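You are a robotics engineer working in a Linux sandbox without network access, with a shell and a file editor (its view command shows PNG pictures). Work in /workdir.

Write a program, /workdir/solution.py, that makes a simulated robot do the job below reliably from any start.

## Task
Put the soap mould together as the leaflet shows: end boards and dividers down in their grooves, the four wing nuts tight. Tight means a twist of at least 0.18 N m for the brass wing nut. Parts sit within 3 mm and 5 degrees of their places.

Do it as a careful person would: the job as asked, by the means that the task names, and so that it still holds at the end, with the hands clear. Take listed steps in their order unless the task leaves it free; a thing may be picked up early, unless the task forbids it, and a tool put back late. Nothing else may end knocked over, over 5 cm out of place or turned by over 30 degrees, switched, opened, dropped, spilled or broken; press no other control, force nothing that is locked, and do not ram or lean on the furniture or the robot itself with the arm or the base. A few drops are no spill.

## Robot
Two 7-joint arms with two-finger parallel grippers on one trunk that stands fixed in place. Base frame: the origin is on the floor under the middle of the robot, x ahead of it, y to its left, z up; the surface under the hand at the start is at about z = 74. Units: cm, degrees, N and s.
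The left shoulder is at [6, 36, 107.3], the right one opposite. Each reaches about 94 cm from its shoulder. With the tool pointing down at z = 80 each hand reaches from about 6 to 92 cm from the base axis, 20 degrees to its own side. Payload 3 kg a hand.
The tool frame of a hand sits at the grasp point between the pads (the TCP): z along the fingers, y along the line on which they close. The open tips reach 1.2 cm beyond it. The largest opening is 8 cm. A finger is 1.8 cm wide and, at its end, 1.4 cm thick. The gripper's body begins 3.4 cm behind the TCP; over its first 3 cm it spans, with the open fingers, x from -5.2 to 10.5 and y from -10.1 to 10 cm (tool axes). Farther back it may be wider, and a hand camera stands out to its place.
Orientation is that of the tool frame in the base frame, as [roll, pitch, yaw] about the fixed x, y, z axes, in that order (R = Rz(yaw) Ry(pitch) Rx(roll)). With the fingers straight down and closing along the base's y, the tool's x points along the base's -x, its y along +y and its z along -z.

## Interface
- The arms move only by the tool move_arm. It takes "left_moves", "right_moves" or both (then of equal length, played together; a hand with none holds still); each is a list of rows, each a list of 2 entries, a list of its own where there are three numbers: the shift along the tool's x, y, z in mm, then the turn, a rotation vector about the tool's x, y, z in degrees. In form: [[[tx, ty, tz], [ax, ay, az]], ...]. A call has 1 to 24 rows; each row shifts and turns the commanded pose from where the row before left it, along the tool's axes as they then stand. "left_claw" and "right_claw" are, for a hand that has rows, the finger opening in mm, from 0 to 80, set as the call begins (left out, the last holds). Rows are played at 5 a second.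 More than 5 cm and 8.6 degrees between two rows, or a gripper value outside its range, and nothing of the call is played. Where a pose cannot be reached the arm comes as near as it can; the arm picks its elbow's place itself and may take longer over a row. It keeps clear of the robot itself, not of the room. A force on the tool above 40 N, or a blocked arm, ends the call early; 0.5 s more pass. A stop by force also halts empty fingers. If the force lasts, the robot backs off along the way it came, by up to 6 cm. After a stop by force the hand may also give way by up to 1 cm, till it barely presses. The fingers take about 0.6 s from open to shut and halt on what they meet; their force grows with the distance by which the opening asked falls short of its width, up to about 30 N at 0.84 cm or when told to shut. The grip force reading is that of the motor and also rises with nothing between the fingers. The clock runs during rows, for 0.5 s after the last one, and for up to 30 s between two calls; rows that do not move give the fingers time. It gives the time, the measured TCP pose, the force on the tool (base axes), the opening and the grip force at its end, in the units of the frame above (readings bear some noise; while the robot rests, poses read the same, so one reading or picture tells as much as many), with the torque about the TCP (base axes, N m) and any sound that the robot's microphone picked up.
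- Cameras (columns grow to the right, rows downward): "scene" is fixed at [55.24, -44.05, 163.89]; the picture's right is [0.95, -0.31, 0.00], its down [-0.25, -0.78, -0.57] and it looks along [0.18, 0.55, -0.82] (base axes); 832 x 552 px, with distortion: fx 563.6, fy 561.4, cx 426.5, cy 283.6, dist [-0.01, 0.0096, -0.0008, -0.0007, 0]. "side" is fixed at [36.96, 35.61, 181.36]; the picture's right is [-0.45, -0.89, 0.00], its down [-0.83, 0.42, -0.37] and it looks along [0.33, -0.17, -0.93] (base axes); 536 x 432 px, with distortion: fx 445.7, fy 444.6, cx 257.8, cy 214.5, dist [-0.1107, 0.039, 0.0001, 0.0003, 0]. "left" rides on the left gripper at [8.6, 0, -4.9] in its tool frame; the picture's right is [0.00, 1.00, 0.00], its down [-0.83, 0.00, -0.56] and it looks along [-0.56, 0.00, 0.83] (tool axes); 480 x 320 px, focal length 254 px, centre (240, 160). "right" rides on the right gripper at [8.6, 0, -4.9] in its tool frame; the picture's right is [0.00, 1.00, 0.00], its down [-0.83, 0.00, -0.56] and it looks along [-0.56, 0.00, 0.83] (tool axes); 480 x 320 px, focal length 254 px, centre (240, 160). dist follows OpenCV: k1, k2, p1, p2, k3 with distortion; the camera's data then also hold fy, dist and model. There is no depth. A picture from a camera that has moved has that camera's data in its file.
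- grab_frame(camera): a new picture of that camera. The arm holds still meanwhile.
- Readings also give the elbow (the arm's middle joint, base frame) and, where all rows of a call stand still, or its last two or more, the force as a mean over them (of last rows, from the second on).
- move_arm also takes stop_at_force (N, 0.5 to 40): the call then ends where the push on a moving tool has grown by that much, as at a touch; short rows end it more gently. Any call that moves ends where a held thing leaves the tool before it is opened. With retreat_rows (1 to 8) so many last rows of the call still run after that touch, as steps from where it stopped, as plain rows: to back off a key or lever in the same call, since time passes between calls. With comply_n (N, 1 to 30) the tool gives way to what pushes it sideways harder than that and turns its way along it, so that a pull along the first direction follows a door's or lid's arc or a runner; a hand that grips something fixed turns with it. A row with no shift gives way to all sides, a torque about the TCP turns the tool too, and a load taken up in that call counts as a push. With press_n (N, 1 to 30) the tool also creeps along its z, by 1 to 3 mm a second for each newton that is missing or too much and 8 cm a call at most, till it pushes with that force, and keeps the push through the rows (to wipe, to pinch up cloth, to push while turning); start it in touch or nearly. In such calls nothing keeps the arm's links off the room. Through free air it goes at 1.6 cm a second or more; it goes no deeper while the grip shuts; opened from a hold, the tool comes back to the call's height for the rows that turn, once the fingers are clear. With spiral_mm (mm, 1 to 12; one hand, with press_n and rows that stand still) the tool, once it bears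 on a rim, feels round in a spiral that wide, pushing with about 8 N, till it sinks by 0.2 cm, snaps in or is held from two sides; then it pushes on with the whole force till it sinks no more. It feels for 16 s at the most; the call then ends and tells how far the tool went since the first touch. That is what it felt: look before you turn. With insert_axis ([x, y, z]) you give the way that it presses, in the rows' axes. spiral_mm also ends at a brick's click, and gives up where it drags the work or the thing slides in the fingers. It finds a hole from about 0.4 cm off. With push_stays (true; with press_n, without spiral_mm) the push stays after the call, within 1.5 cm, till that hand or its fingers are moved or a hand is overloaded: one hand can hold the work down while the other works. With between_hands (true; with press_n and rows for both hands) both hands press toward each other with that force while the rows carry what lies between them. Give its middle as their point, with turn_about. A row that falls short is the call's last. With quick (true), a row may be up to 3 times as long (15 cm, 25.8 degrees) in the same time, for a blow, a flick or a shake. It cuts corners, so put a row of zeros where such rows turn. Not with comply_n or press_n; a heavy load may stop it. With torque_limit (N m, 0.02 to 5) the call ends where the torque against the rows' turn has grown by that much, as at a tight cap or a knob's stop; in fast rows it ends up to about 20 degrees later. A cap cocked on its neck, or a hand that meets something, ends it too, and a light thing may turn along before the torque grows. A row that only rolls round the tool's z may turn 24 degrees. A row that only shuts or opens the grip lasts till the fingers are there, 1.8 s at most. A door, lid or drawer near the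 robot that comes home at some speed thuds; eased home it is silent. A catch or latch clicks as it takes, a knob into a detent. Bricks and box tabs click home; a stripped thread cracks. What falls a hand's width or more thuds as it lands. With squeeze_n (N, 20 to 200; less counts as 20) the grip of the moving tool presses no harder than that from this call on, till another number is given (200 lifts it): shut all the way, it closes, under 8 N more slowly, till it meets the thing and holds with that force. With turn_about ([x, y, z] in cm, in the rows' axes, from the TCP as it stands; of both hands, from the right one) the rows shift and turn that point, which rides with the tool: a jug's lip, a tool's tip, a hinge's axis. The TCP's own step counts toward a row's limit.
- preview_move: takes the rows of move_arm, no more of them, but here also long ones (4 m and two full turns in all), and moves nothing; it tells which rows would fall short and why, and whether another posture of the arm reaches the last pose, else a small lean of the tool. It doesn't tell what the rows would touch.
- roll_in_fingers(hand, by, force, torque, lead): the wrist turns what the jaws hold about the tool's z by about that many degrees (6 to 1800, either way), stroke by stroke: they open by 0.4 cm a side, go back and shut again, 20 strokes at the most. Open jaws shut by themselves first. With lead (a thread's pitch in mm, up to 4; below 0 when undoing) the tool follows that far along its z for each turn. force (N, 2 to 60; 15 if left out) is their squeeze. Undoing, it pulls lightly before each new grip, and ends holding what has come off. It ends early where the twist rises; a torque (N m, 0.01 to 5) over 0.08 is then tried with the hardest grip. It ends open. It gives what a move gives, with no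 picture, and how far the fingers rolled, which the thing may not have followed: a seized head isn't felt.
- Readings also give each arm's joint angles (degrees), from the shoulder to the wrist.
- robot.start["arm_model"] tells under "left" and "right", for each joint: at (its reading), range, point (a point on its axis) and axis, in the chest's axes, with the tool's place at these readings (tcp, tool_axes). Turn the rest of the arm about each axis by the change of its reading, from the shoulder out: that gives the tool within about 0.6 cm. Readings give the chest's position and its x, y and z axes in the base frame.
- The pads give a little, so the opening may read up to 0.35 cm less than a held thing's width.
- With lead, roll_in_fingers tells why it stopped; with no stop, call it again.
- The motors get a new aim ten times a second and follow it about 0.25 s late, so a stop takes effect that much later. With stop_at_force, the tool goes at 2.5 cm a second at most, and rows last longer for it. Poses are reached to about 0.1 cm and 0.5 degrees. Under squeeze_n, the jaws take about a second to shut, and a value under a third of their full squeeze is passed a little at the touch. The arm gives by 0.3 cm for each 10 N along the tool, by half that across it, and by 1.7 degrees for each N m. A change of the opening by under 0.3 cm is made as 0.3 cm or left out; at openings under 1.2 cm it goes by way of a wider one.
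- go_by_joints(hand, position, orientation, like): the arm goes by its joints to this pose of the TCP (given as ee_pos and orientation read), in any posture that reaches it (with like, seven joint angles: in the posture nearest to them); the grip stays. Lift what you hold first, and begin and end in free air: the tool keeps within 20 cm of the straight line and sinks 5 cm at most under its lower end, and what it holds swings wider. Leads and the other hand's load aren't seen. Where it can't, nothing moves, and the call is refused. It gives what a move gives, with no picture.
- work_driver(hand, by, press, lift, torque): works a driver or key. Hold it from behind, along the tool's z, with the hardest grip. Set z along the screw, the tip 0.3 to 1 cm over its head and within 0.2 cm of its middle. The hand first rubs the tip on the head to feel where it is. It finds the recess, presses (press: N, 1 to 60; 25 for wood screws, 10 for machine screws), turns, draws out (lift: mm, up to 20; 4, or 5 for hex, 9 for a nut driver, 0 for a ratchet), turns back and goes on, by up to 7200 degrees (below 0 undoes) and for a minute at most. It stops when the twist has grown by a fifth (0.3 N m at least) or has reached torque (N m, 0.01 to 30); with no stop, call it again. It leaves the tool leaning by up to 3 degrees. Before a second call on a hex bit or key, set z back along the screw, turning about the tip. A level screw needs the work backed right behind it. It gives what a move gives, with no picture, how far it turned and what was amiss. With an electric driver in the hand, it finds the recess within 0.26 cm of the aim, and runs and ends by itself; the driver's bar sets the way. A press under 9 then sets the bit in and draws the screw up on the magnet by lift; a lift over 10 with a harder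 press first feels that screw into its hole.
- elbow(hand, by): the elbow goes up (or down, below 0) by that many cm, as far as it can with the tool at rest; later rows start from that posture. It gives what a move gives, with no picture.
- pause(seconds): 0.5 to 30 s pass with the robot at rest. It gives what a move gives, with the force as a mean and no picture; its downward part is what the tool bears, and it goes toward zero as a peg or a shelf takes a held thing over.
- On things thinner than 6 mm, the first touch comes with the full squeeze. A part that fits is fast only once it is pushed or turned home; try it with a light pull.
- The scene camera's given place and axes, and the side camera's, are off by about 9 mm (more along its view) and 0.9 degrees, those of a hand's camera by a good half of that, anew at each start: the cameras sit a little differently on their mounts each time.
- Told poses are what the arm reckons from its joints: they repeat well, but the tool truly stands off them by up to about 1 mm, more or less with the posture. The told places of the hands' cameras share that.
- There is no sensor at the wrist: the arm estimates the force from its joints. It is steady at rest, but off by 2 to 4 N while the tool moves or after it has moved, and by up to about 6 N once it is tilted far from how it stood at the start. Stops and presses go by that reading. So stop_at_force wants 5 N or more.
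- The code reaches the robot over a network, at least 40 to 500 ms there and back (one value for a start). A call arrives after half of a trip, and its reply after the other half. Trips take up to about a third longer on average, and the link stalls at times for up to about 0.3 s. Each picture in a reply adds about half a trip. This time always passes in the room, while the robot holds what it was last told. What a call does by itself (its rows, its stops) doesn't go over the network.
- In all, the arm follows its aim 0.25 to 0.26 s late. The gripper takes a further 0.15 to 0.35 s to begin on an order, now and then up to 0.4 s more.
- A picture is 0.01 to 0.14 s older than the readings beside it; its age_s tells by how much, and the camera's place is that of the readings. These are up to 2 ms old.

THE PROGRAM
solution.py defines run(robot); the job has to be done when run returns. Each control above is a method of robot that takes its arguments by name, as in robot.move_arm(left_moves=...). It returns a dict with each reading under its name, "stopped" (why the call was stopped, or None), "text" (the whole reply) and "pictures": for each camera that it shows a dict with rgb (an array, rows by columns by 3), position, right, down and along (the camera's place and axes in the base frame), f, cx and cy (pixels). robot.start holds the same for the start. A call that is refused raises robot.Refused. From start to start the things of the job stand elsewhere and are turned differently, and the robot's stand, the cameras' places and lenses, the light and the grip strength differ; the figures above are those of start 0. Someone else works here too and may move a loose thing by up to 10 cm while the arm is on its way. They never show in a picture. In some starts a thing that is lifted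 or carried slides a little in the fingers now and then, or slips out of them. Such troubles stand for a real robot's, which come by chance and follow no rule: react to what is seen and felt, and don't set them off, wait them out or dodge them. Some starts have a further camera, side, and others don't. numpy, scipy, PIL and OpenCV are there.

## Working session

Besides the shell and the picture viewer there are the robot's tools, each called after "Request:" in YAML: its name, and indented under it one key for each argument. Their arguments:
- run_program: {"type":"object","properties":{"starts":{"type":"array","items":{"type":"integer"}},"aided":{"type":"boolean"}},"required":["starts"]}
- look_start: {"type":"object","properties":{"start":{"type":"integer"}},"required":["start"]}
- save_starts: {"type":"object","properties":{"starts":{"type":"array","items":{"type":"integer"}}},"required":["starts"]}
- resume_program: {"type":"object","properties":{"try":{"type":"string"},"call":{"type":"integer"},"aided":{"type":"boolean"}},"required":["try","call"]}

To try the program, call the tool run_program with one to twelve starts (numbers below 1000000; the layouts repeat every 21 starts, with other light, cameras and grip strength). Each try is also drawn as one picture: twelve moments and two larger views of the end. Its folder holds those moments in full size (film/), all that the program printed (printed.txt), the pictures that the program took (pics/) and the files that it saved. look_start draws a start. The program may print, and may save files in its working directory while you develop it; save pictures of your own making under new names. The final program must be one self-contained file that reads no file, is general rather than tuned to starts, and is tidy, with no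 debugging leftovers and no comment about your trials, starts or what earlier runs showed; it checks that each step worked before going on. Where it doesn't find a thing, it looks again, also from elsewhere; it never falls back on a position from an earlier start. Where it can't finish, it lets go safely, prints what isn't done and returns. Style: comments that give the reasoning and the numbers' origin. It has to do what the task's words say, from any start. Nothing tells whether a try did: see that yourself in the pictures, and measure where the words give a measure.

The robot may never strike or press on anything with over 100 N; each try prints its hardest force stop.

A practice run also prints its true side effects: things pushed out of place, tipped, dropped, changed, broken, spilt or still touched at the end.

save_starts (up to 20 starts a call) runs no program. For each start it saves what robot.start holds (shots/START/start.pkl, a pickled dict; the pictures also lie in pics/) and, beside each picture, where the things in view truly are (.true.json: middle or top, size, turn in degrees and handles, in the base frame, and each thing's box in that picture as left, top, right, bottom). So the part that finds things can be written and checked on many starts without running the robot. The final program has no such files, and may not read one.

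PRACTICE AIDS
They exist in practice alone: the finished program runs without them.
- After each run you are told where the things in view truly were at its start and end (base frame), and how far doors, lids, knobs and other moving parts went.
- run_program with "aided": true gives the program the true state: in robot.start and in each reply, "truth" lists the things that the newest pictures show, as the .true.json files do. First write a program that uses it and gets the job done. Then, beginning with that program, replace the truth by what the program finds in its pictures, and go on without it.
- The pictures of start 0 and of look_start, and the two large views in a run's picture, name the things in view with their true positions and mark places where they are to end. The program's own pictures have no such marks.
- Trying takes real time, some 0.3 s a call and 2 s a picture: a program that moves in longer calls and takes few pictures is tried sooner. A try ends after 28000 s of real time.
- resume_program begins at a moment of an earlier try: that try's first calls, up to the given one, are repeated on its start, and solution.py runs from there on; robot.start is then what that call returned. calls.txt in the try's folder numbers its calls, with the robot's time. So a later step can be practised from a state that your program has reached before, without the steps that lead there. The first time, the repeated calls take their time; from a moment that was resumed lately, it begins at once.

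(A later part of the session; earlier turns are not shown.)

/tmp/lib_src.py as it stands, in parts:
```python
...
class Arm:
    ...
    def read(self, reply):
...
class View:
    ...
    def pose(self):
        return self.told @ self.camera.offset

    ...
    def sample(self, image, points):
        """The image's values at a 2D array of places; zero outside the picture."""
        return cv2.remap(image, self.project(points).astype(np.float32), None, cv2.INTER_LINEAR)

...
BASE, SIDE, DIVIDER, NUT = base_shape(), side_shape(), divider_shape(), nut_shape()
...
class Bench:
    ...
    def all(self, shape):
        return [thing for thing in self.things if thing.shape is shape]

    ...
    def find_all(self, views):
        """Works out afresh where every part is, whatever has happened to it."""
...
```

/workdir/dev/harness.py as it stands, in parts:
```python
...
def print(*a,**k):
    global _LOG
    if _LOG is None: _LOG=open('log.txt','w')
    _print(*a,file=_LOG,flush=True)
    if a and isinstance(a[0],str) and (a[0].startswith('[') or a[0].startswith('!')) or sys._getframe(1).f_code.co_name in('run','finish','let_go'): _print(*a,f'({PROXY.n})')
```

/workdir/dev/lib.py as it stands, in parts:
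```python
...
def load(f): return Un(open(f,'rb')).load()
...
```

View /tmp/s.png

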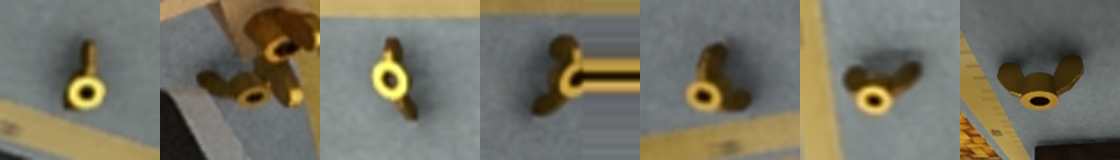

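```bash
cd /workdir; dev/lg 038_start62 324 338 200; echo ...;  dev/lg 038_start62 536 554 200; echo; grep -c "grip<close_on" runs/038_start*/log.txt | tr '\n' ' '; grep -h "grip<close_on" runs/038_start*/log.txt | sed 's/ q\[[^]]*\]//; s/  */ /g' | awk '{print}' | grep -E " o(0\.[6-9]|1\.[1-9]|2\.[0-2])" | cut -c1-120
```

```text
324 t517.5 l m<screw_down n4 p[67.81 16.75 89.62] e[-0.04 0.01 0.04] F[1.3 0. 0.3] Tz0.04 o5.05
 fit wing nut share 0.93 [67.86 16.82 81.02] r[-0.06 0.01 -101.36] d[-0.02 0.08 0.02] [-0.02 0.05 14.94]
== move_nut 325 t=517.5 ['wing nut']
== take 325 t=517.5 ['left', 'wing nut']
326 t522.0 l t<close_on n14 p[84.08 16.57 81.53] e[0.01 -0.09 0.06] F[-0.3 -1. 1.7] Tz0.12 o3.73
 fit wing nut share 0.99 [83.65 15.89 75.02] r[65.39 -10.74 -16.54] d[-0.06 0.08 -0.01] [0. -0. 1.35]
328 t523.1 l m<close_on n1 p[84. 16.73 79.58] e[0. -0.01 0.12] F[-0.1 -0.9 2.] Tz0.05 o3.73
329 t525.5 l m<lower n9 p[84.01 16.73 75.55] e[0.01 -0.01 0.09] F[-0.1 -1.7 1.3] Tz0.11 o3.73
330 t526.8 l grip<close_on n6 p[84.07 16.72 75.96] e[0.07 -0.01 0.5] F[0. -1.5 2.2] Tz0.02 o0.96 STOP row 1 (left hand): the force on the tool passed its limit a
 fit wing nut held share 0.36 [-0.67 0.9 0.75] r[10.22 95.41 -146.99] d[-0.38 -0.01 -0.15] [0.02 2.18 -0.02]
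332 t530.4 l t<put_down n14 p[74.06 29.89 77.41] e[0.02 -0.07 -0.06] F[-0.6 -0.7 1.1] Tz0.17 o0.96
 fit wing nut held share 0.38 [-0.68 0.89 0.76] r[8.98 95.79 -147.5] d[-0.01 -0.01 0.] [0.03 1. -0.02]
 slid wing nut 0.38 [0.02 0.01 0.03] [-0.02 -0.01 -0.01] [0.03 1. -0.02]
 fit wing nut held share 0.20 [-0.29 0.9 0.9] r[12.91 94.67 -145.83] d[0. -0.01 0.] [0.03 0. 0.]
334 t532.3 l m<lower n5 p[74.05 29.96 75.95] e[0.01 0. 0.48] F[-1.2 -1.1 2.6] Tz0.19 o0.96 STOP row 5 (left hand): the force on the tool changed by as much
336 t534.2 l grip<release n4 p[74.06 29.96 75.95] e[0.01 -0. 0.] F[-0.7 -1.2 2.1] Tz0.18 o3.66
337 t535.7 l m<release n4 p[74.11 30. 82.92] e[0.06 0.04 -0.03] F[0.1 -0.3 0.4] Tz0.04 o3.66
 fit wing nut share 0.99 [73.6 30.05 75.01] r[65.24 -11.96 -18.41] d[-0.06 0.92 -0.02] [0. 0. -0.71]
 fit wing nut share 0.56 [73.57 30. 74.76] r[36.28 123.28 117.4] d[-0.06 0.94 -0.01] [0. -0. -0.74]
 fit wing nut share 0.56 [73.42 29.91 74.78] r[12.9 116.6 102.05] d[-0.21 0.86 0.01] [0. -0. -4.56]
 fit wing nut share 0.31 [74.06 30.57 74.] r[0. 0. 164.83] d[0.07 0.54 -0.] [0. 0. 4.89]
== move_nut 338 t=535.7 ['wing nut']
== take 338 t=535.7 ['left', 'wing nut']
...
536 t955.5 l t<close_on n3 p[88.06 25.39 81.61] e[-0.02 0.03 0.05] F[0.6 -0.5 0.2] Tz-0.05 o3.7
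 fit wing nut share 0.83 [88.46 26.11 75.02] r[23.13 82.9 127.65] d[-0.02 -0.08 0.] [-0. 0. -0.58]
538 t956.7 l m<close_on n1 p[88.03 25.3 79.57] e[-0.03 0.01 0.] F[0.9 -0.4 -0.8] Tz0.11 o3.7
539 t959.1 l m<lower n9 p[88.01 25.33 75.64] e[-0.05 0.04 0.07] F[0.4 -1.2 0.7] Tz0.24 o3.7
540 t960.3 l grip<close_on n6 p[88.12 25.33 75.96] e[0.06 0.03 0.39] F[-1.6 -0.6 3.6] Tz0.08 o0.96 STOP row 1 (left hand): the force on the tool passed its limit a
 fit wing nut held share 0.00 [0.47 0.8 0.66] r[27.13 -90.67 138.85] d[0.06 -0. -0.16] [0. 1.89 -0.01]
542 t965.5 l t<put_down n22 p[77.91 27.98 85.52] e[-0.03 0.04 -0.19] F[0.5 -1.5 2.1] Tz-0.04 o1.39
544 t968.3 l t<put_down n5 p[77.86 27.94 77.33] e[-0.08 -0. -0.24] F[0.7 -2.1 0.2] Tz-0.03 o1.39
 fit wing nut held share 0.00 [0.47 0.8 0.66] r[27.13 -90.67 138.85] d[0. 0. 0.] [0. 0. 0.]
 slid wing nut 0.0 [0. 0. 0.] [-0. 0. -0.] [0. 0. 0.]
 fit wing nut held share 0.00 [0.41 0.8 0.83] r[24.97 -91.42 140.01] d[0. 0. 0.] [0. 0. 0.]
546 t970.1 l m<lower n5 p[77.95 27.98 75.61] e[0.01 0.04 0.05] F[0.8 -1.5 2.] Tz0.0 o1.39
548 t972.1 l grip<release n4 p[77.95 27.97 75.6] e[0.01 0.03 0.04] F[0.8 -1.5 2.] Tz0.0 o3.66
549 t973.5 l m<release n4 p[78.01 27.95 82.55] e[0.07 0.01 -0.01] F[-0.8 -1.1 1.9] Tz0.07 o3.66
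 fit wing nut share 0.00 [78.45 27.28 75.03] r[64.47 16.96 26.12] d[0. 0. 0.] [0. 0. 0.]
 fit wing nut share 0.00 [78.49 27.21 74.77] r[17.58 -114.31 -99.11] d[0. 0. 0.] [0. 0. 0.]
 fit wing nut share 0.00 [78.49 27.21 74.77] r[44.15 -116.6 -112.92] d[0. 0. 0.] [0. 0. 0.]
 fit wing nut share 0.00 [77.98 28.12 74.] r[-0. -0. -150.52] d[0. 0. 0.] [0. 0. 0.]
 fit wing nut share 0.67 [52.92 39.1 75.02] r[52.83 48.7 74.99] d[-0.06 0.2 -0.01] [-0. -0. 1.33]
 fit wing nut share 0.48 [52.02 39.21 74.78] r[56.96 -85.74 -66.] d[-1.05 0.32 0.01] [-0. 0. -4.81]
 fit wing nut share 0.50 [52.65 39.27 74.78] r[78.15 -74.15 -81.35] d[-0.41 0.39 0.] [0. 0. -2.99]
 fit wing nut share 0.42 [50.38 39.1 74.] r[-0. -0. -95.78] d[-1.65 0.1 -0.] [0. 0. 0.22]
== move_nut 550 t=973.5 ['wing nut']
== take 550 t=973.5 ['left', 'wing nut']
552 t981.4 l t<close_on n25 p[51.6 39.2 81.49] e[0.02 -0. 0.02] F[0.2 0.7 2.9] Tz0.07 o4.79
 fit wing nut share 0.22 [53.02 38.93 75.01] r[56.43 41.81 64.38] d[0.11 -0.17 -0.] [-0. -0. -12.27]
Looking again: the wing nut is not where it was.
== let_go 553 t=981.4 []

runs/038_start42/log.txt:22 runs/038_start43/log.txt:23 runs/038_start44/log.txt:21 runs/038_start46/log.txt:24 runs/038_start49/log.txt:21 runs/038_start52/log.txt:27 runs/038_start53/log.txt:23 runs/038_start59/log.txt:22 runs/038_start61/log.txt:23 runs/038_start62/log.txt:22 111 t175.7 r grip<close_on n6 p[ 77.14 -27.38 79.75] e[ 0.03 0.1 -0.01] F[ 1.1 -0.2 0.7] Tz0.03 o0.95
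132 t200.4 r grip<close_on n6 p[68.16 -9.6 79.69] e[-0.01 0.03 -0.02] F[ 1.3 -1.4 0.3] Tz-0.02 o0.95
638 t1181.6 l grip<close_on n6 p[91.47 13.15 75.66] e[-0.01 -0.01 0.05] F[-0.6 1.9 1.2] Tz-0.14 o1.54
90 t131.8 r grip<close_on n6 p[ 84.92 -20.18 79.84] e[-0.04 0.1 0.06] F[ 1. 1.4 -0.3] Tz-0.07 o0.92
111 t155.4 r grip<close_on n6 p[ 79.8 -39.55 79.81] e[0.04 0.04 0.05] F[0.6 0.9 0.9] Tz-0.04 o0.92
371 t591.6 l grip<close_on n6 p[77.12 5.74 75.34] e[ 0.02 -0.01 0.04] F[-2.2 1.2 -0.3] Tz-0.11 o1.68
107 t166.6 r grip<close_on n6 p[ 81.43 -27.36 79.87] e[0.12 0.04 0.07] F[-0.2 0.6 -0.9] Tz0.06 o0.92
126 t189.3 r grip<close_on n6 p[78.25 -7.56 79.88] e[-0.01 0.05 0.06] F[1.1 0.7 0.3] Tz0.09 o0.92
114 t196.2 r grip<close_on n6 p[ 70.45 -28.61 79.72] e[-0.04 -0.03 -0.06] F[-1.1 -1. 2. ] Tz0.07 o0.92
133 t222.6 r grip<close_on n6 p[ 78.82 -10.39 79.82] e[-0.04 -0. 0.01] F[ 0.3 -1.4 0.7] Tz0.06 o0.92
116 t222.5 r grip<close_on n6 p[ 66.73 -36.59 79.77] e[0.03 0.03 0.07] F[-1.3 1.8 1.4] Tz-0.12 o0.93
140 t256.2 r grip<close_on n6 p[ 66.43 -16.56 79.68] e[-0.01 0.08 -0.03] F[ 0.9 -0.7 -0.5] Tz-0.28 o0.95
438 t894.2 l grip<close_on n6 p[90.46 14.38 75.89] e[-0.02 -0.05 0.28] F[-1.2 -2.7 0.6] Tz0.18 o0.97
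109 t179.7 r grip<close_on n6 p[ 78.8 -28.8 79.71] e[-0.01 -0.02 0.05] F[-1.4 -0.7 1.3] Tz-0.05 o0.94
128 t205.1 r grip<close_on n6 p[79.87 -8.87 79.75] e[ 0.03 -0.06 0.05] F[-0.6 -1.4 0.4] Tz-0.04 o0.94
627 t1179.1 l grip<close_on n6 p[90.96 25.07 75.96] e[-0.01 0.08 0.33] F[-2.7 0.1 8. ] Tz0.11 o0.96
79 t160.6 l grip<close_on n6 p[58.79 5.31 75.24] e[-0.02 -0.01 -0.07] F[ 0.2 -1.5 -0.4] Tz0.1 o1.69
130 t249.5 r grip<close_on n6 p[ 83.58 -39.1 79.64] e[-0.03 -0.01 -0.11] F[ 0.1 -1.2 -0.6] Tz0.01 o0.91
151 t281.2 r grip<close_on n6 p[ 80.45 -19.36 79.67] e[-0.03 -0.05 -0.07] F[ 0.4 -0.3 -0.2] Tz0.07 o0.91
346 t667.7 l grip<close_on n6 p[89.04 22.67 75.86] e[0.03 0.03 0.3 ] F[ 0.9 -1.2 3.1] Tz0.16 o0.96
573 t1221.8 r grip<close_on n6 p[87.55 -5. 76.05] e[0.05 0.06 0.44] F[0.2 0. 7.3] Tz-0.19 o0.96
159 t266.0 r grip<close_on n6 p[ 63.32 -46.81 79.68] e[ 0.02 0.01 -0.04] F[0.8 0.1 1.8] Tz0.03 o0.93
178 t289.9 r grip<close_on n6 p[ 72.41 -28.9 79.68] e[ 0.02 0.06 -0.02] F[1.6 1.4 3.4] Tz0.0 o0.93
94 t140.4 r grip<close_on n6 p[ 80.39 -31.15 79.77] e[-0.01 0.03 0.06] F[0. 0.1 0.2] Tz0.15 o0.92
113 t162.4 r grip<close_on n6 p[ 80.9 -11.13 79.74] e[-0.02 0.05 0.01] F[ 0.6 -0.1 0.7] Tz0.1 o0.92
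272 t380.2 l grip<close_on n6 p[83.55 2.49 75.7 ] e[-0.01 0. 0.07] F[0.1 0.2 0.2] Tz0.06 o1.55
392 t579.7 l grip<close_on n6 p[89.97 51.4 75.94] e[0.03 0.07 0.31] F[-1.1 -0.9 4.5] Tz-0.1 o0.96
112 t166.6 r grip<close_on n6 p[ 69.63 -44.22 79.68] e[-0.05 -0.02 -0.06] F[-0.2 -0.5 2.6] Tz0.06 o0.92
131 t189.8 r grip<close_on n6 p[ 70.3 -24.17 79.67] e[-0.02 -0.01 -0.06] F[0.2 0.3 1.4] Tz0.08 o0.92
330 t526.8 l grip<close_on n6 p[84.07 16.72 75.96] e[ 0.07 -0.01 0.5 ] F[ 0. -1.5 2.2] Tz0.02 o0.96 STOP stopped in row 
435 t745.5 l grip<close_on n6 p[88.14 8.18 75.93] e[-0. -0.02 0.33] F[-1. 0.8 3.7] Tz0.09 o0.96
540 t960.3 l grip<close_on n6 p[88.12 25.33 75.96] e[0.06 0.03 0.39] F[-1.6 -0.6 3.6] Tz0.08 o0.96 STOP stopped in row 1
603 t1064.2 l grip<close_on n6 p[87.84 24.94 75.94] e[0.14 0.06 0.36] F[-1.2 -0.2 7.3] Tz0.08 o0.96
```

```bash
cd /workdir; dev/lg 038_start44 358 385 170; echo ......; dev/lg 038_start42 340 355 170
```

```text
358 t593.4 l m<lower n10 p[72.11 32.63 75.83] e[0.06 0.01 0.05] F[1.5 0.9 1.1] Tz0.16 o4.82
359 t595.7 l grip<close_on n6 p[72.11 32.62 75.85] e[0.06 0. 0.07] F[1.5 0.9 1.1] Tz0.16 o3.71
 fit wing nut held share 1.00 [0.05 -0. 1.8] r[-0.73 -0.58 90.05] d[0.09 -0. -0.02] [-0.09 -0.46 0.05]
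== start_thread 360 t=595.7 ['left', 3]
361 t598.6 l t<over_mould n10 p[57.21 18.62 86.2] e[0.02 -0.06 0.12] F[0. -0.5 0.3] Tz-0.11 o3.71
 fit base+9 share 0.57 [61.6 5.76 73.95] r[0. 0. 89.05] d[0.12 -0.01 -0.11] [0. 0. 0.87]
== find_mould 362 t=598.6 ['left']
363 t603.7 l t<find_mould n21 p[60. 9.59 96.88] e[-0.02 0.09 -0.12] F[-0.2 0.9 0.9] Tz-0.13 o3.71
365 t605.7 l t<find_mould n6 p[58.46 7.57 97.01] e[0.06 -0.11 0.01] F[0. 1.1 1.7] Tz-0.01 o3.71
367 t608.0 l t<find_mould n7 p[58.38 5.06 97.05] e[-0.02 0.08 0.05] F[0.9 0.4 0.1] Tz-0.1 o3.71
 base [61.48 5.77 74.06] [0.83]
369 t612.0 l t<over_mould n12 p[57.07 18.65 86.05] e[0.01 0.07 0.06] F[-1.4 0.5 1.6] Tz0.02 o3.71
 fit base+9 share 0.56 [61.64 5.77 73.93] r[0. 0. 89.35] d[0.07 0.02 -0.04] [0. 0. 0.18]
== find_mould 370 t=612.0 ['left']
371 t617.5 l t<find_mould n22 p[60.02 9.61 97.04] e[-0.09 0.14 0.04] F[0.2 -0.1 0.9] Tz-0.06 o3.71
373 t619.8 l t<find_mould n7 p[58.47 7.58 96.98] e[0.07 -0.08 -0.02] F[0.2 0.4 0.9] Tz-0.08 o3.71
375 t622.0 l t<find_mould n7 p[58.45 4.91 96.97] e[0.05 -0.04 -0.03] F[-0.3 0.1 0.6] Tz0.08 o3.71
 base [61.57 5.75 73.97] [0.82]
377 t625.8 l t<over_mould n12 p[57.13 18.49 85.93] e[0.07 -0.08 -0.05] F[-0.7 -0.2 1.3] Tz0.0 o3.71
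 fit base+9 share 0.56 [61.64 5.76 73.94] r[0. 0. 89.47] d[0.07 0.02 -0.02] [0. 0. 0.28]
== find_mould 378 t=625.8 ['left']
379 t631.1 l t<find_mould n22 p[60.07 9.41 96.96] e[-0.04 -0.06 -0.04] F[-0.8 2.5 0.9] Tz-0.08 o3.71
381 t633.4 l t<find_mould n7 p[58.43 7.7 97.06] e[0.03 0.04 0.06] F[1.2 -0.1 2.4] Tz-0.07 o3.71
383 t635.6 l t<find_mould n7 p[58.43 4.99 97.03] e[0.03 0.03 0.03] F[0. -0.4 0.2] Tz-0.03 o3.71
 base [61.57 5.75 73.96] [0.83]
Looking again: the mould keeps moving.
== let_go 384 t=635.6 []
......
341 t564.8 l grip<release n4 p[78.03 16.99 76.07] e[0.03 -0.01 0.] F[-1. 0.1 3.1] Tz0.1 o4.84
342 t566.2 l m<release n4 p[77.99 17.05 83.03] e[-0.01 0.05 -0.04] F[-0.5 -0.3 -0.7] Tz-0.09 o4.84
 fit wing nut share 0.26 [77.87 17.36 75.03] r[10.87 -91.67 -141.16] d[-0.13 0.46 -0.] [-0. 0. 13.55]
 fit wing nut share 0.22 [77.66 17.35 74.78] r[93.02 -19.32 0.41] d[-0.35 0.36 0.] [0. 0. -11.44]
 fit wing nut share 0.24 [77.75 17.39 74.78] r[92.12 23.28 3.32] d[-0.25 0.41 0.] [0. -0. 16.39]
 fit wing nut share 0.94 [77.72 16.91 73.98] r[0. 0. 4.27] d[-0.29 0.97 -0.02] [0. 0. 4.29]
== take 343 t=566.2 ['left', 'wing nut']
344 t570.1 l t<close_on n14 p[77.75 16.93 81.81] e[0.03 0.03 0.03] F[0.8 0.1 1.4] Tz0.1 o4.84
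 fit wing nut share 0.95 [77.71 16.92 73.97] r[0. 0. 4.16] d[-0.01 0.01 -0.01] [0. 0. -0.1]
346 t571.2 l m<close_on n1 p[77.74 16.88 79.91] e[0.03 -0.04 0.14] F[0.6 0.7 1.3] Tz0.04 o4.84
347 t573.9 l m<lower n10 p[77.7 16.93 75.83] e[-0.01 0.01 0.06] F[0.6 -0.1 1.3] Tz0.03 o4.84
348 t576.1 l grip<close_on n6 p[77.7 16.93 75.85] e[-0.01 0.01 0.07] F[0.6 -0.2 1.6] Tz0.05 o3.74
 fit wing nut held share 1.00 [0.07 0.03 1.78] r[-0.59 -0.69 89.94] d[0.06 0.03 -0.03] [0.07 -0.84 -0.05]
== start_thread 349 t=576.1 ['left', 3]
350 t579.2 l t<over_mould n11 p[54.06 21.75 86.01] e[-0.03 -0.03 0.02] F[1. -1. 1.5] Tz0.01 o3.74
 fit base+9 share 0.66 [59.58 9.19 73.85] r[0. 0. 93.51] d[0.08 -0.07 -0.13] [0. 0. 0.31]
 fit wing nut held share 0.67 [-0.05 0.02 1.85] r[-0.42 -0.52 89.95] d[-0.12 -0.01 0.07] [-0. 0.22 0.]
 slid wing nut 0.67 [0.13 0.01 0.08] [-0.13 -0.01 0.07] [-0. 0.22 0.]
 fit wing nut held share 0.69 [0.01 0.02 1.81] r[-0.05 0.09 90.02] d[-0. 0.02 0.] [-0.09 -0. 0.02]
 fit base+9 share 0.66 [59.57 9.2 73.82] r[0. 0. 93.52] d[-0. 0.01 -0.04] [0. 0. 0.]
 line_up [0. 0.08 2.39]
353 t581.0 l m<line_up n2 p[53.98 21.78 83.49] e[-0.11 0.07 -0.12] F[-1.7 2.9 -1.] Tz0.12 o3.74
 fit wing nut held share 0.72 [0.03 0.04 1.78] r[-1.02 -1.15 89.93] d[-0.04 0.01 -0.] [0.01 -0.56 -0.01]
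 slid wing nut 0.72 [0.04 0.01 0.01] [-0.02 0.01 -0.] [0.01 -0.56 -0.01]
 fit wing nut held share 0.73 [0.01 0.03 1.81] r[0.02 0.02 89.96] d[-0. 0.03 -0.] [0. -0. -0.04]
 fit base+9 share 0.60 [59.37 9.15 73.89] r[0. 0. 93.65] d[-0.2 -0.05 0.07] [0. 0. 0.13]
Looking again: the base is not where it was.
== let_go 354 t=581.0 []
```

```bash
cd /workdir/runs; python3 - <<'E'
import cv2,numpy as np,glob
a=[cv2.resize(cv2.imread(f),(480,320)) for f in ['038_start44/fit_0362.jpg','038_start42/fit_0354.jpg']]
b=[cv2.resize(cv2.imread(f)[110:300,100:385],(480,320),interpolation=cv2.INTER_CUBIC) for f in ['038_start62/v_0331.png','038_start62/v_0333.png','038_start62/v_0541.png','038_start62/v_0545.png']]
cv2.imwrite('/tmp/s.png',np.vstack([np.hstack(a),np.hstack(b[:2]),np.hstack(b[2:])]))
E
```

```text
(no output)
```

View /tmp/s.png

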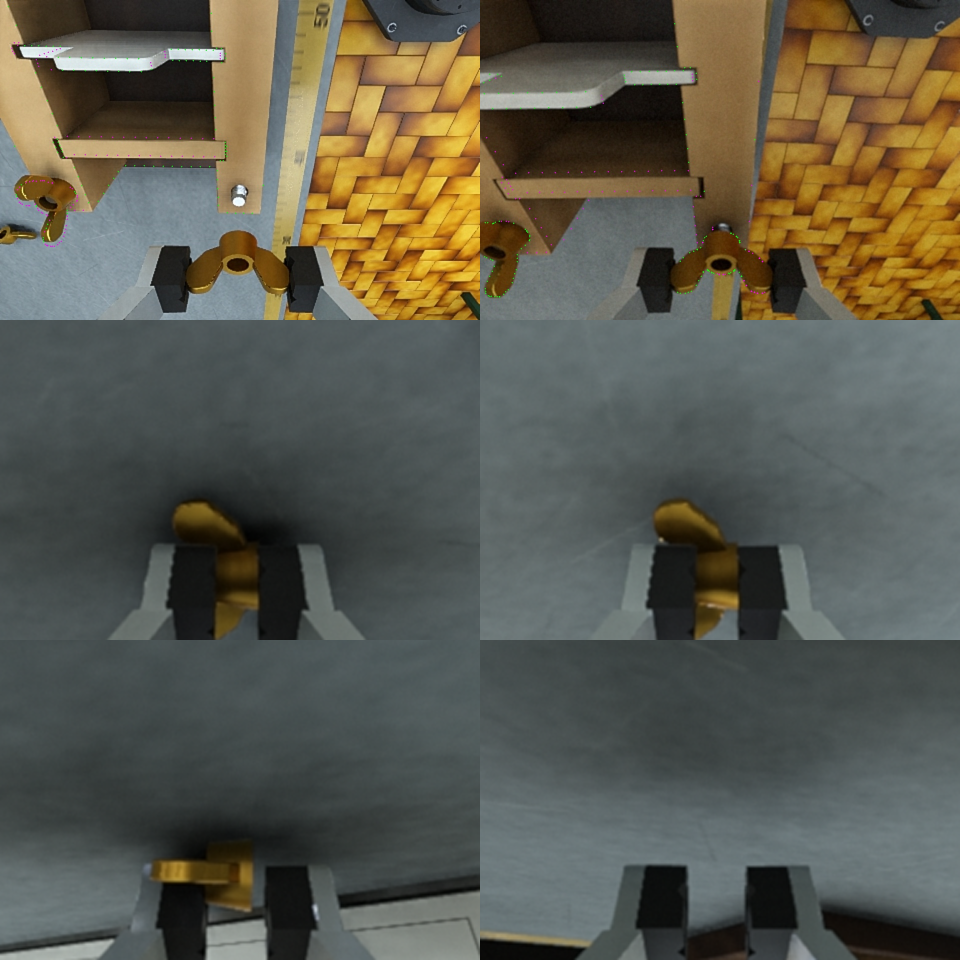

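```bash
cd /workdir; python3 - <<'E'
import glob,re
for f in sorted(glob.glob('runs/03[2-8]*/log.txt')):
    L=open(f).read().split('\n'); what=''; last=''
    for i,l in enumerate(L):
        if l.startswith('== take'): what=l.split('[')[1]
        if 'grip<close_on' in l: last=re.search(r'p\[(.*?)\]',l).group(1); t0=float(l.split()[1][1:])
        if 'held thing left' in l:
            print(f[5:-8],l.split()[0],what[1:2],what.split(',')[1][2:-2],l.split()[3],l.split()[4],re.search(r'row \d+',l).group(0),'dt',round(float(l.split()[1][1:])-t0,1),'from',' '.join(last.split()),'at',' '.join(re.search(r'p\[(.*?)\]',l).group(1).split()))
print({k:sum(open(f).read().count("'%s']"%k) for f in glob.glob('runs/03[2-8]*/log.txt')) for k in('side','end board','divider','wing nut')})
E
grep -h "== take" runs/03[2-8]*/log.txt | sed "s/.*, '//" | sort | uniq -c
```

```text
033_start21 162 r divider travel<over_mould n14 row 4 dt 1.9 from 73.63 -20.37 81.13 at 73.61 -20.33 89.28
     78 divider']
     39 end board']
     50 side']
    241 wing nut']Traceback (most recent call last):
  File "<stdin>", line 8, in <module>
ValueError: could not convert string to float: 'gain:'
```

```bash
cd /workdir; cat > dev/slips.py <<'E'
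import glob,re,sys
for f in sorted(glob.glob('/workdir/runs/%s*/log.txt'%sys.argv[1])):
    L=open(f).read().split('\n'); what=''; last=''
    for i,l in enumerate(L):
        if l.startswith('== take'): what=l.split('[')[1]
        if 'grip<close_on' in l: last=re.search(r'p\[(.*?)\]',l).group(1); t0=float(l.split()[1][1:])
        if 'held thing left' in l and l[0].isdigit():
            print(f.split('/')[-2],l.split()[0],what[1:2],what.split(',')[1][2:-2],l.split()[3],l.split()[4],re.search(r'row \d+',l).group(0),'dt',round(float(l.split()[1][1:])-t0,1),'from',' '.join(last.split()),'at',' '.join(re.search(r'p\[(.*?)\]',l).group(1).split()))
        if 'slipped out' in l: print(f.split('/')[-2],l)
E
python3 dev/slips.py '03[2-8]'
```

```text
033_start21 162 r divider travel<over_mould n14 row 4 dt 1.9 from 73.63 -20.37 81.13 at 73.61 -20.33 89.28
033_start21 230 r divider travel<over_mould n14 row 4 dt 1.8 from 71.86 -16.7 81.08 at 71.86 -16.68 88.67
033_start24 288 l wing nut travel<put_down n34 row 4 dt 1.8 from 78.26 11.54 75.29 at 78.21 11.6 82.37
033_start24 446 l wing nut travel<put_down n21 row 5 dt 2.1 from 89.46 14.72 75.89 at 89.37 14.64 85.3
033_start24 573 l wing nut travel<let_go n23 row 4 dt 9.2 from 63. 32.44 75.64 at 77.96 29.11 83.35
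033_start34 263 l wing nut travel<over_mould n33 row 6 dt 1.8 from 77.18 21.14 75.82 at 76.56 21.1 85.7
036_start34 430 l wing nut travel<put_down n13 row 5 dt 2.1 from 79.56 29.07 75.32 at 76.99 29.98 85.34
037_start19 121 r divider run<<module> n8 row 4 dt 1.9 from 80.78 -15.27 81.24 at 80.71 -15.3 88.23
037_start4 131 r divider run<<module> n9 row 4 dt 1.4 from 73.72 -21.22 81.15 at 73.79 -21.25 89.81
038_start42 518 l wing nut travel<find_mould n19 row 11 dt 29.2 from 75.92 30.51 75.8 at 61.09 6. 92.3
038_start43 220 l wing nut travel<put_down n30 row 24 dt 5.4 from 76.88 34.33 75.64 at 74.58 30.01 85.3
038_start43 403 l wing nut travel<over_mould n11 row 10 dt 2.7 from 73.97 28.42 75.79 at 58.8 16.86 86.05
038_start43 454 l wing nut travel<put_down n21 row 17 dt 4.0 from 71.3 48.53 75.66 at 66.3 34.66 85.45
038_start46 351 l wing nut travel<put_down n34 row 5 dt 2.1 from 70.32 32.15 75.6 at 70.37 32.18 85.27
038_start52 464 l wing nut travel<put_down n30 row 6 dt 2.2 from 73.99 32.31 75.74 at 74.27 32.05 85.49
038_start61 200 r divider travel<over_mould n15 row 6 dt 2.2 from 80.82 -15.13 81.15 at 77.06 -9.74 90.23
038_start61 290 l wing nut travel<put_down n18 row 18 dt 4.6 from 77.43 30.28 75.37 at 75.98 30.41 77.34
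038_start61 Looking again: the wing nut slipped out of the fingers.
038_start61 342 l wing nut travel<put_down n24 row 6 dt 1.8 from 76.01 30.53 75.64 at 75.07 30.92 85.4
```

```bash
cd /workdir
dev/py <<'E'
import warnings
for run in ['038_start43/survey_42','038_start62/survey_43','038_start44/survey_42','038_start53/survey_42','038_start61/survey_42','038_start52/survey_42','038_start49/survey_42','038_start59/survey_42']:
    f=sorted(glob.glob('/workdir/runs/'+run.split('/')[0]+'/survey_4?.pkl'))[0]
    views,b=load(f); _p=print; print=lambda *a:None; b.find_all(views); print=_p
    T=[];N=[]
    for v in views:
        c=cv2.GaussianBlur(v.colours,(0,0),0.7); im=np.dstack([c,v.clear]).astype(np.float32)
        pts=np.array([[[b.front+x,y,74] for y in np.arange(-40,40,.5)] for x in np.arange(0.5,5,.25)])
        s=v.sample(im,pts).reshape(-1,4); T.append(np.c_[s,pts.reshape(-1,3)[:,0]-b.front][s[:,3]>.99])
        for n in b.all(NUT):
            s=v.sample(im,n.pose(np.array([[[x,0,z] for x,z in[(0,.5),(.4,.5),(-.4,.5),(1.2,1.2),(-1.2,1.2),(1.4,1.5),(-1.4,1.5)]]]))).reshape(-1,4); N.append(s[s[:,3]>.99])
    def st(S):
        r,g,bl=S[:,:3].T; y=(g-bl)/(r+.1); w=(r-g)/(r+.1); m=y>.22
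        return m,np.percentile((w/np.maximum(y,.01))[m],[5,25,50,75,95]).round(2),np.percentile(S[m,:3].mean(1),[5,50,95]).round(2)
    T=np.concatenate(T); m,a,l=st(T); print(run[:11],round(b.front,1),'tape',a,l,np.percentile(T[m,4],[2,98]),'nut',*st(np.concatenate(N))[1:])
E
```

```text
  base [62.5  2.5 74. ] [0.96]
  add slotted block [ 82.425 -29.974  75.218] [0.97]
  add end board [ 79.784 -39.61   77.388] [0.98]
  add divider [ 80.796 -35.749  78.287] [0.92]
  add divider [ 81.799 -31.875  78.282] [0.94]
  add divider [ 82.805 -27.999  78.274] [0.91]
  add divider [ 83.85  -24.142  78.284] [0.92]
  add end board [ 84.924 -20.29   77.386] [0.97]
  add side [73.034 27.596 76.554] [0.68 0.86]
  add side [80.702 41.381 76.56 ] [0.66 0.88]
  add wing nut [78.747 -4.195 74.658] [0.91 0.77 0.75 0.24]
  add wing nut [71.725 48.156 74.565] [0.91 0.83 0.83 0.41]
  add wing nut [76.999  5.739 74.666] [0.94 0.75 0.79 0.43]
  add wing nut [76.771 33.851 74.601] [0.97 0.79 0.77 0.44]
038_start43 51.4 tape [0.51 0.54 0.57 0.59 0.64] [0.94 1.15 1.25] [0.5  2.25] nut [0.32 0.5  0.62 0.74 0.95] [0.34 0.71 1.52]
  base [74.  -5.5 74. ] [1.]
  add slotted block [ 70.069 -34.251  75.214] [0.94]
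  add end board [ 69.729 -44.219  77.379] [0.99]
  add divider [ 69.858 -40.228  78.293] [0.94]
  add divider [ 69.985 -36.232  78.297] [0.93]
  add divider [ 70.084 -32.226  78.297] [0.93]
  add divider [ 70.221 -28.229  78.293] [0.91]
  add end board [ 70.336 -24.234  77.36 ] [0.98]
  add side [75.43  34.059 76.59 ] [0.92 0.68]
  add side [71.163 51.194 76.581] [0.65 0.89]
  add wing nut [88.005 25.38  74.596] [0.89 0.76 0.72 0.3 ]
  add wing nut [88.076  8.188 74.646] [0.85 0.73 0.67 0.25]
  add wing nut [84.03  16.696 74.612] [0.95 0.71 0.71 0.45]
  add wing nut [79.821 28.318 74.597] [0.92 0.73 0.74 0.49]
038_start62 51.4 tape [0.48 0.53 0.56 0.61 0.64] [0.99 1.17 1.28] [0.5  2.25] nut [0.42 0.56 0.65 0.7  0.85] [0.4  0.73 1.34]
  base [69.  16.5 74. ] [0.99]
  add slotted block [ 79.803 -17.527  75.198] [0.96]
  add end board [ 81.282 -27.389  77.378] [0.97]
  add divider [ 80.591 -23.454  78.277] [0.93]
  add divider [ 79.989 -19.511  78.276] [0.91]
  add divider [ 79.385 -15.547  78.272] [0.91]
  add divider [ 78.786 -11.595  78.271] [0.92]
  add end board [78.22  -7.633 77.374] [0.96]
  add side [79.204 53.516 76.544] [0.92 0.72]
  add side [70.459 42.86  76.549] [0.9  0.73]
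  add wing nut [77.598  1.314 74.653] [0.91 0.72 0.76 0.32]
  add wing nut [79.335 29.993 74.627] [0.92 0.75 0.76 0.34]
  add wing nut [70.832 64.839 74.605] [0.96 0.86 0.79 0.5 ]
  add wing nut [73.142 33.062 74.597] [0.98 0.82 0.83 0.51]
038_start44 51.4 tape [0.51 0.56 0.6  0.63 0.67] [0.88 1.15 1.26] [0.5  2.25] nut [0.3  0.49 0.61 0.68 0.78] [0.42 0.64 1.45]
  base [75.  1. 74.] [0.97]
  add slotted block [ 82.187 -29.246  75.211] [0.91]
  add end board [ 83.681 -39.106  77.39 ] [0.89]
  add divider [ 82.99  -35.161  78.322] [0.88]
  add divider [ 82.392 -31.212  78.3  ] [0.89]
  add divider [ 81.747 -27.263  78.304] [0.9]
  add divider [ 81.084 -23.315  78.301] [0.94]
  add end board [ 80.493 -19.356  77.393] [0.98]
  add side [75.582 30.951 76.574] [0.86 0.68]
  add side [72.394 44.542 76.563] [0.7  0.86]
  add wing nut [75.471 21.977 74.623] [0.93 0.81 0.75 0.32]
  add wing nut [58.754  5.238 74.555] [0.92 0.73 0.73 0.41]
  add wing nut [87.443 -5.021 74.621] [0.89 0.69 0.68 0.37]
  add wing nut [88.974 22.574 74.59 ] [0.91 0.67 0.7  0.36]
038_start53 51.4 tape [0.53 0.59 0.63 0.66 0.7 ] [1.   1.18 1.28] [0.5  2.25] nut [0.39 0.51 0.63 0.7  0.8 ] [0.4  0.67 1.53]
  base [63.   6.5 74. ] [0.99]
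  add slotted block [ 80.715 -21.211  75.203] [0.97]
  add end board [ 80.438 -31.182  77.353] [0.97]
  add divider [ 80.481 -27.187  78.258] [0.93]
  add divider [ 80.544 -23.187  78.257] [0.93]
  add divider [ 80.665 -19.192  78.256] [0.92]
  add divider [ 80.772 -15.193  78.258] [0.93]
  add end board [ 80.892 -11.202  77.358] [0.97]
  add side [68.035 54.196 76.598] [0.87 0.64]
  add side [85.274 62.872 76.606] [0.94 0.69]
  add wing nut [70.762 46.86  74.651] [0.93 0.77 0.85 0.28]
  add wing nut [80.422 19.8   74.606] [0.92 0.7  0.71 0.42]
  add wing nut [89.894 51.283 74.583] [0.87 0.65 0.73 0.39]
  add wing nut [83.586  2.56  74.584] [0.93 0.77 0.71 0.4 ]
038_start61 51.4 tape [0.51 0.55 0.59 0.61 0.65] [0.92 1.15 1.24] [0.5  2.25] nut [0.35 0.48 0.61 0.68 0.76] [0.4  0.67 1.46]
  base [77.  13.5 74. ] [0.96]
  add slotted block [ 79.404 -18.841  75.2  ] [0.95]
  add end board [ 78.828 -28.762  77.359] [0.99]
  add divider [ 78.974 -24.78   78.273] [0.92]
  add divider [ 79.155 -20.794  78.278] [0.91]
  add divider [ 79.34  -16.8    78.287] [0.9]
  add divider [ 79.619 -12.819  78.29 ] [0.9]
  add end board [79.85  -8.838 77.381] [0.97]
  add side [71.764 47.966 76.573] [0.87 0.65]
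  add side [65.05  66.252 76.59 ] [0.69 0.87]
  add wing nut [61.182 26.113 74.561] [0.9  0.78 0.79 0.41]
  add wing nut [83.476 32.872 74.574] [0.89 0.71 0.71 0.42]
  add wing nut [90.852 24.956 74.614] [0.92 0.71 0.74 0.55]
  add wing nut [76.063 40.063 74.551] [0.97 0.75 0.73 0.54]
038_start52 51.4 tape [0.5  0.55 0.58 0.61 0.63] [1.01 1.16 1.26] [0.5  2.25] nut [0.46 0.6  0.66 0.72 0.83] [0.36 0.59 1.18]
  base [73.  8. 74.] [0.98]
  add slotted block [ 66.603 -26.647  75.152] [0.94]
  add end board [ 66.702 -36.632  77.347] [0.99]
  add divider [ 66.669 -32.64   78.273] [0.92]
  add divider [ 66.626 -28.638  78.271] [0.92]
  add divider [ 66.591 -24.631  78.266] [0.92]
  add divider [ 66.523 -20.633  78.252] [0.93]
  add end board [ 66.459 -16.631  77.316] [0.97]
  add side [77.471 55.446 76.542] [0.88 0.78]
  add side [77.876 36.963 76.554] [0.95 0.7 ]
  add wing nut [87.066 26.71  74.643] [0.92 0.84 0.83 0.43]
  add wing nut [76.677 28.494 74.606] [0.91 0.77 0.81 0.27]
  add wing nut [90.293 14.36  74.589] [0.89 0.74 0.72 0.38]
  add wing nut [71.271 25.55  74.56 ] [0.96 0.81 0.8  0.41]
038_start49 51.2 tape [0.5  0.55 0.58 0.61 0.65] [0.99 1.17 1.27] [0.75 2.5 ] nut [0.12 0.27 0.49 0.64 0.76] [0.42 0.92 1.48]
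  base [75.  -4.5 74. ] [0.98]
  add slotted block [ 67.911 -37.952  75.234] [0.97]
  add end board [ 63.31  -46.794  77.411] [0.92]
  add divider [ 65.17  -43.247  78.234] [0.97]
  add divider [ 66.964 -39.68   78.269] [0.95]
  add divider [ 68.767 -36.113  78.273] [0.93]
  add divider [ 70.599 -32.557  78.278] [0.94]
  add end board [ 72.434 -29.007  77.374] [0.98]
  add side [82.606 24.413 76.623] [0.89 0.68]
  add side [72.628 35.308 76.593] [0.66 0.92]
  add wing nut [85.545  3.745 74.721] [0.94 0.8  0.86 0.34]
  add wing nut [59.388 -1.11  74.671] [0.92 0.62 0.73 0.43]
  add wing nut [62.695 17.862 74.638] [0.91 0.75 0.73 0.39]
  add wing nut [87.353 -5.737 74.63 ] [0.98 0.69 0.74 0.55]
038_start59 51.4 tape [0.47 0.52 0.55 0.59 0.63] [0.99 1.18 1.33] [0.75 2.25] nut [0.22 0.38 0.54 0.64 0.77] [0.33 0.81 1.51]
```

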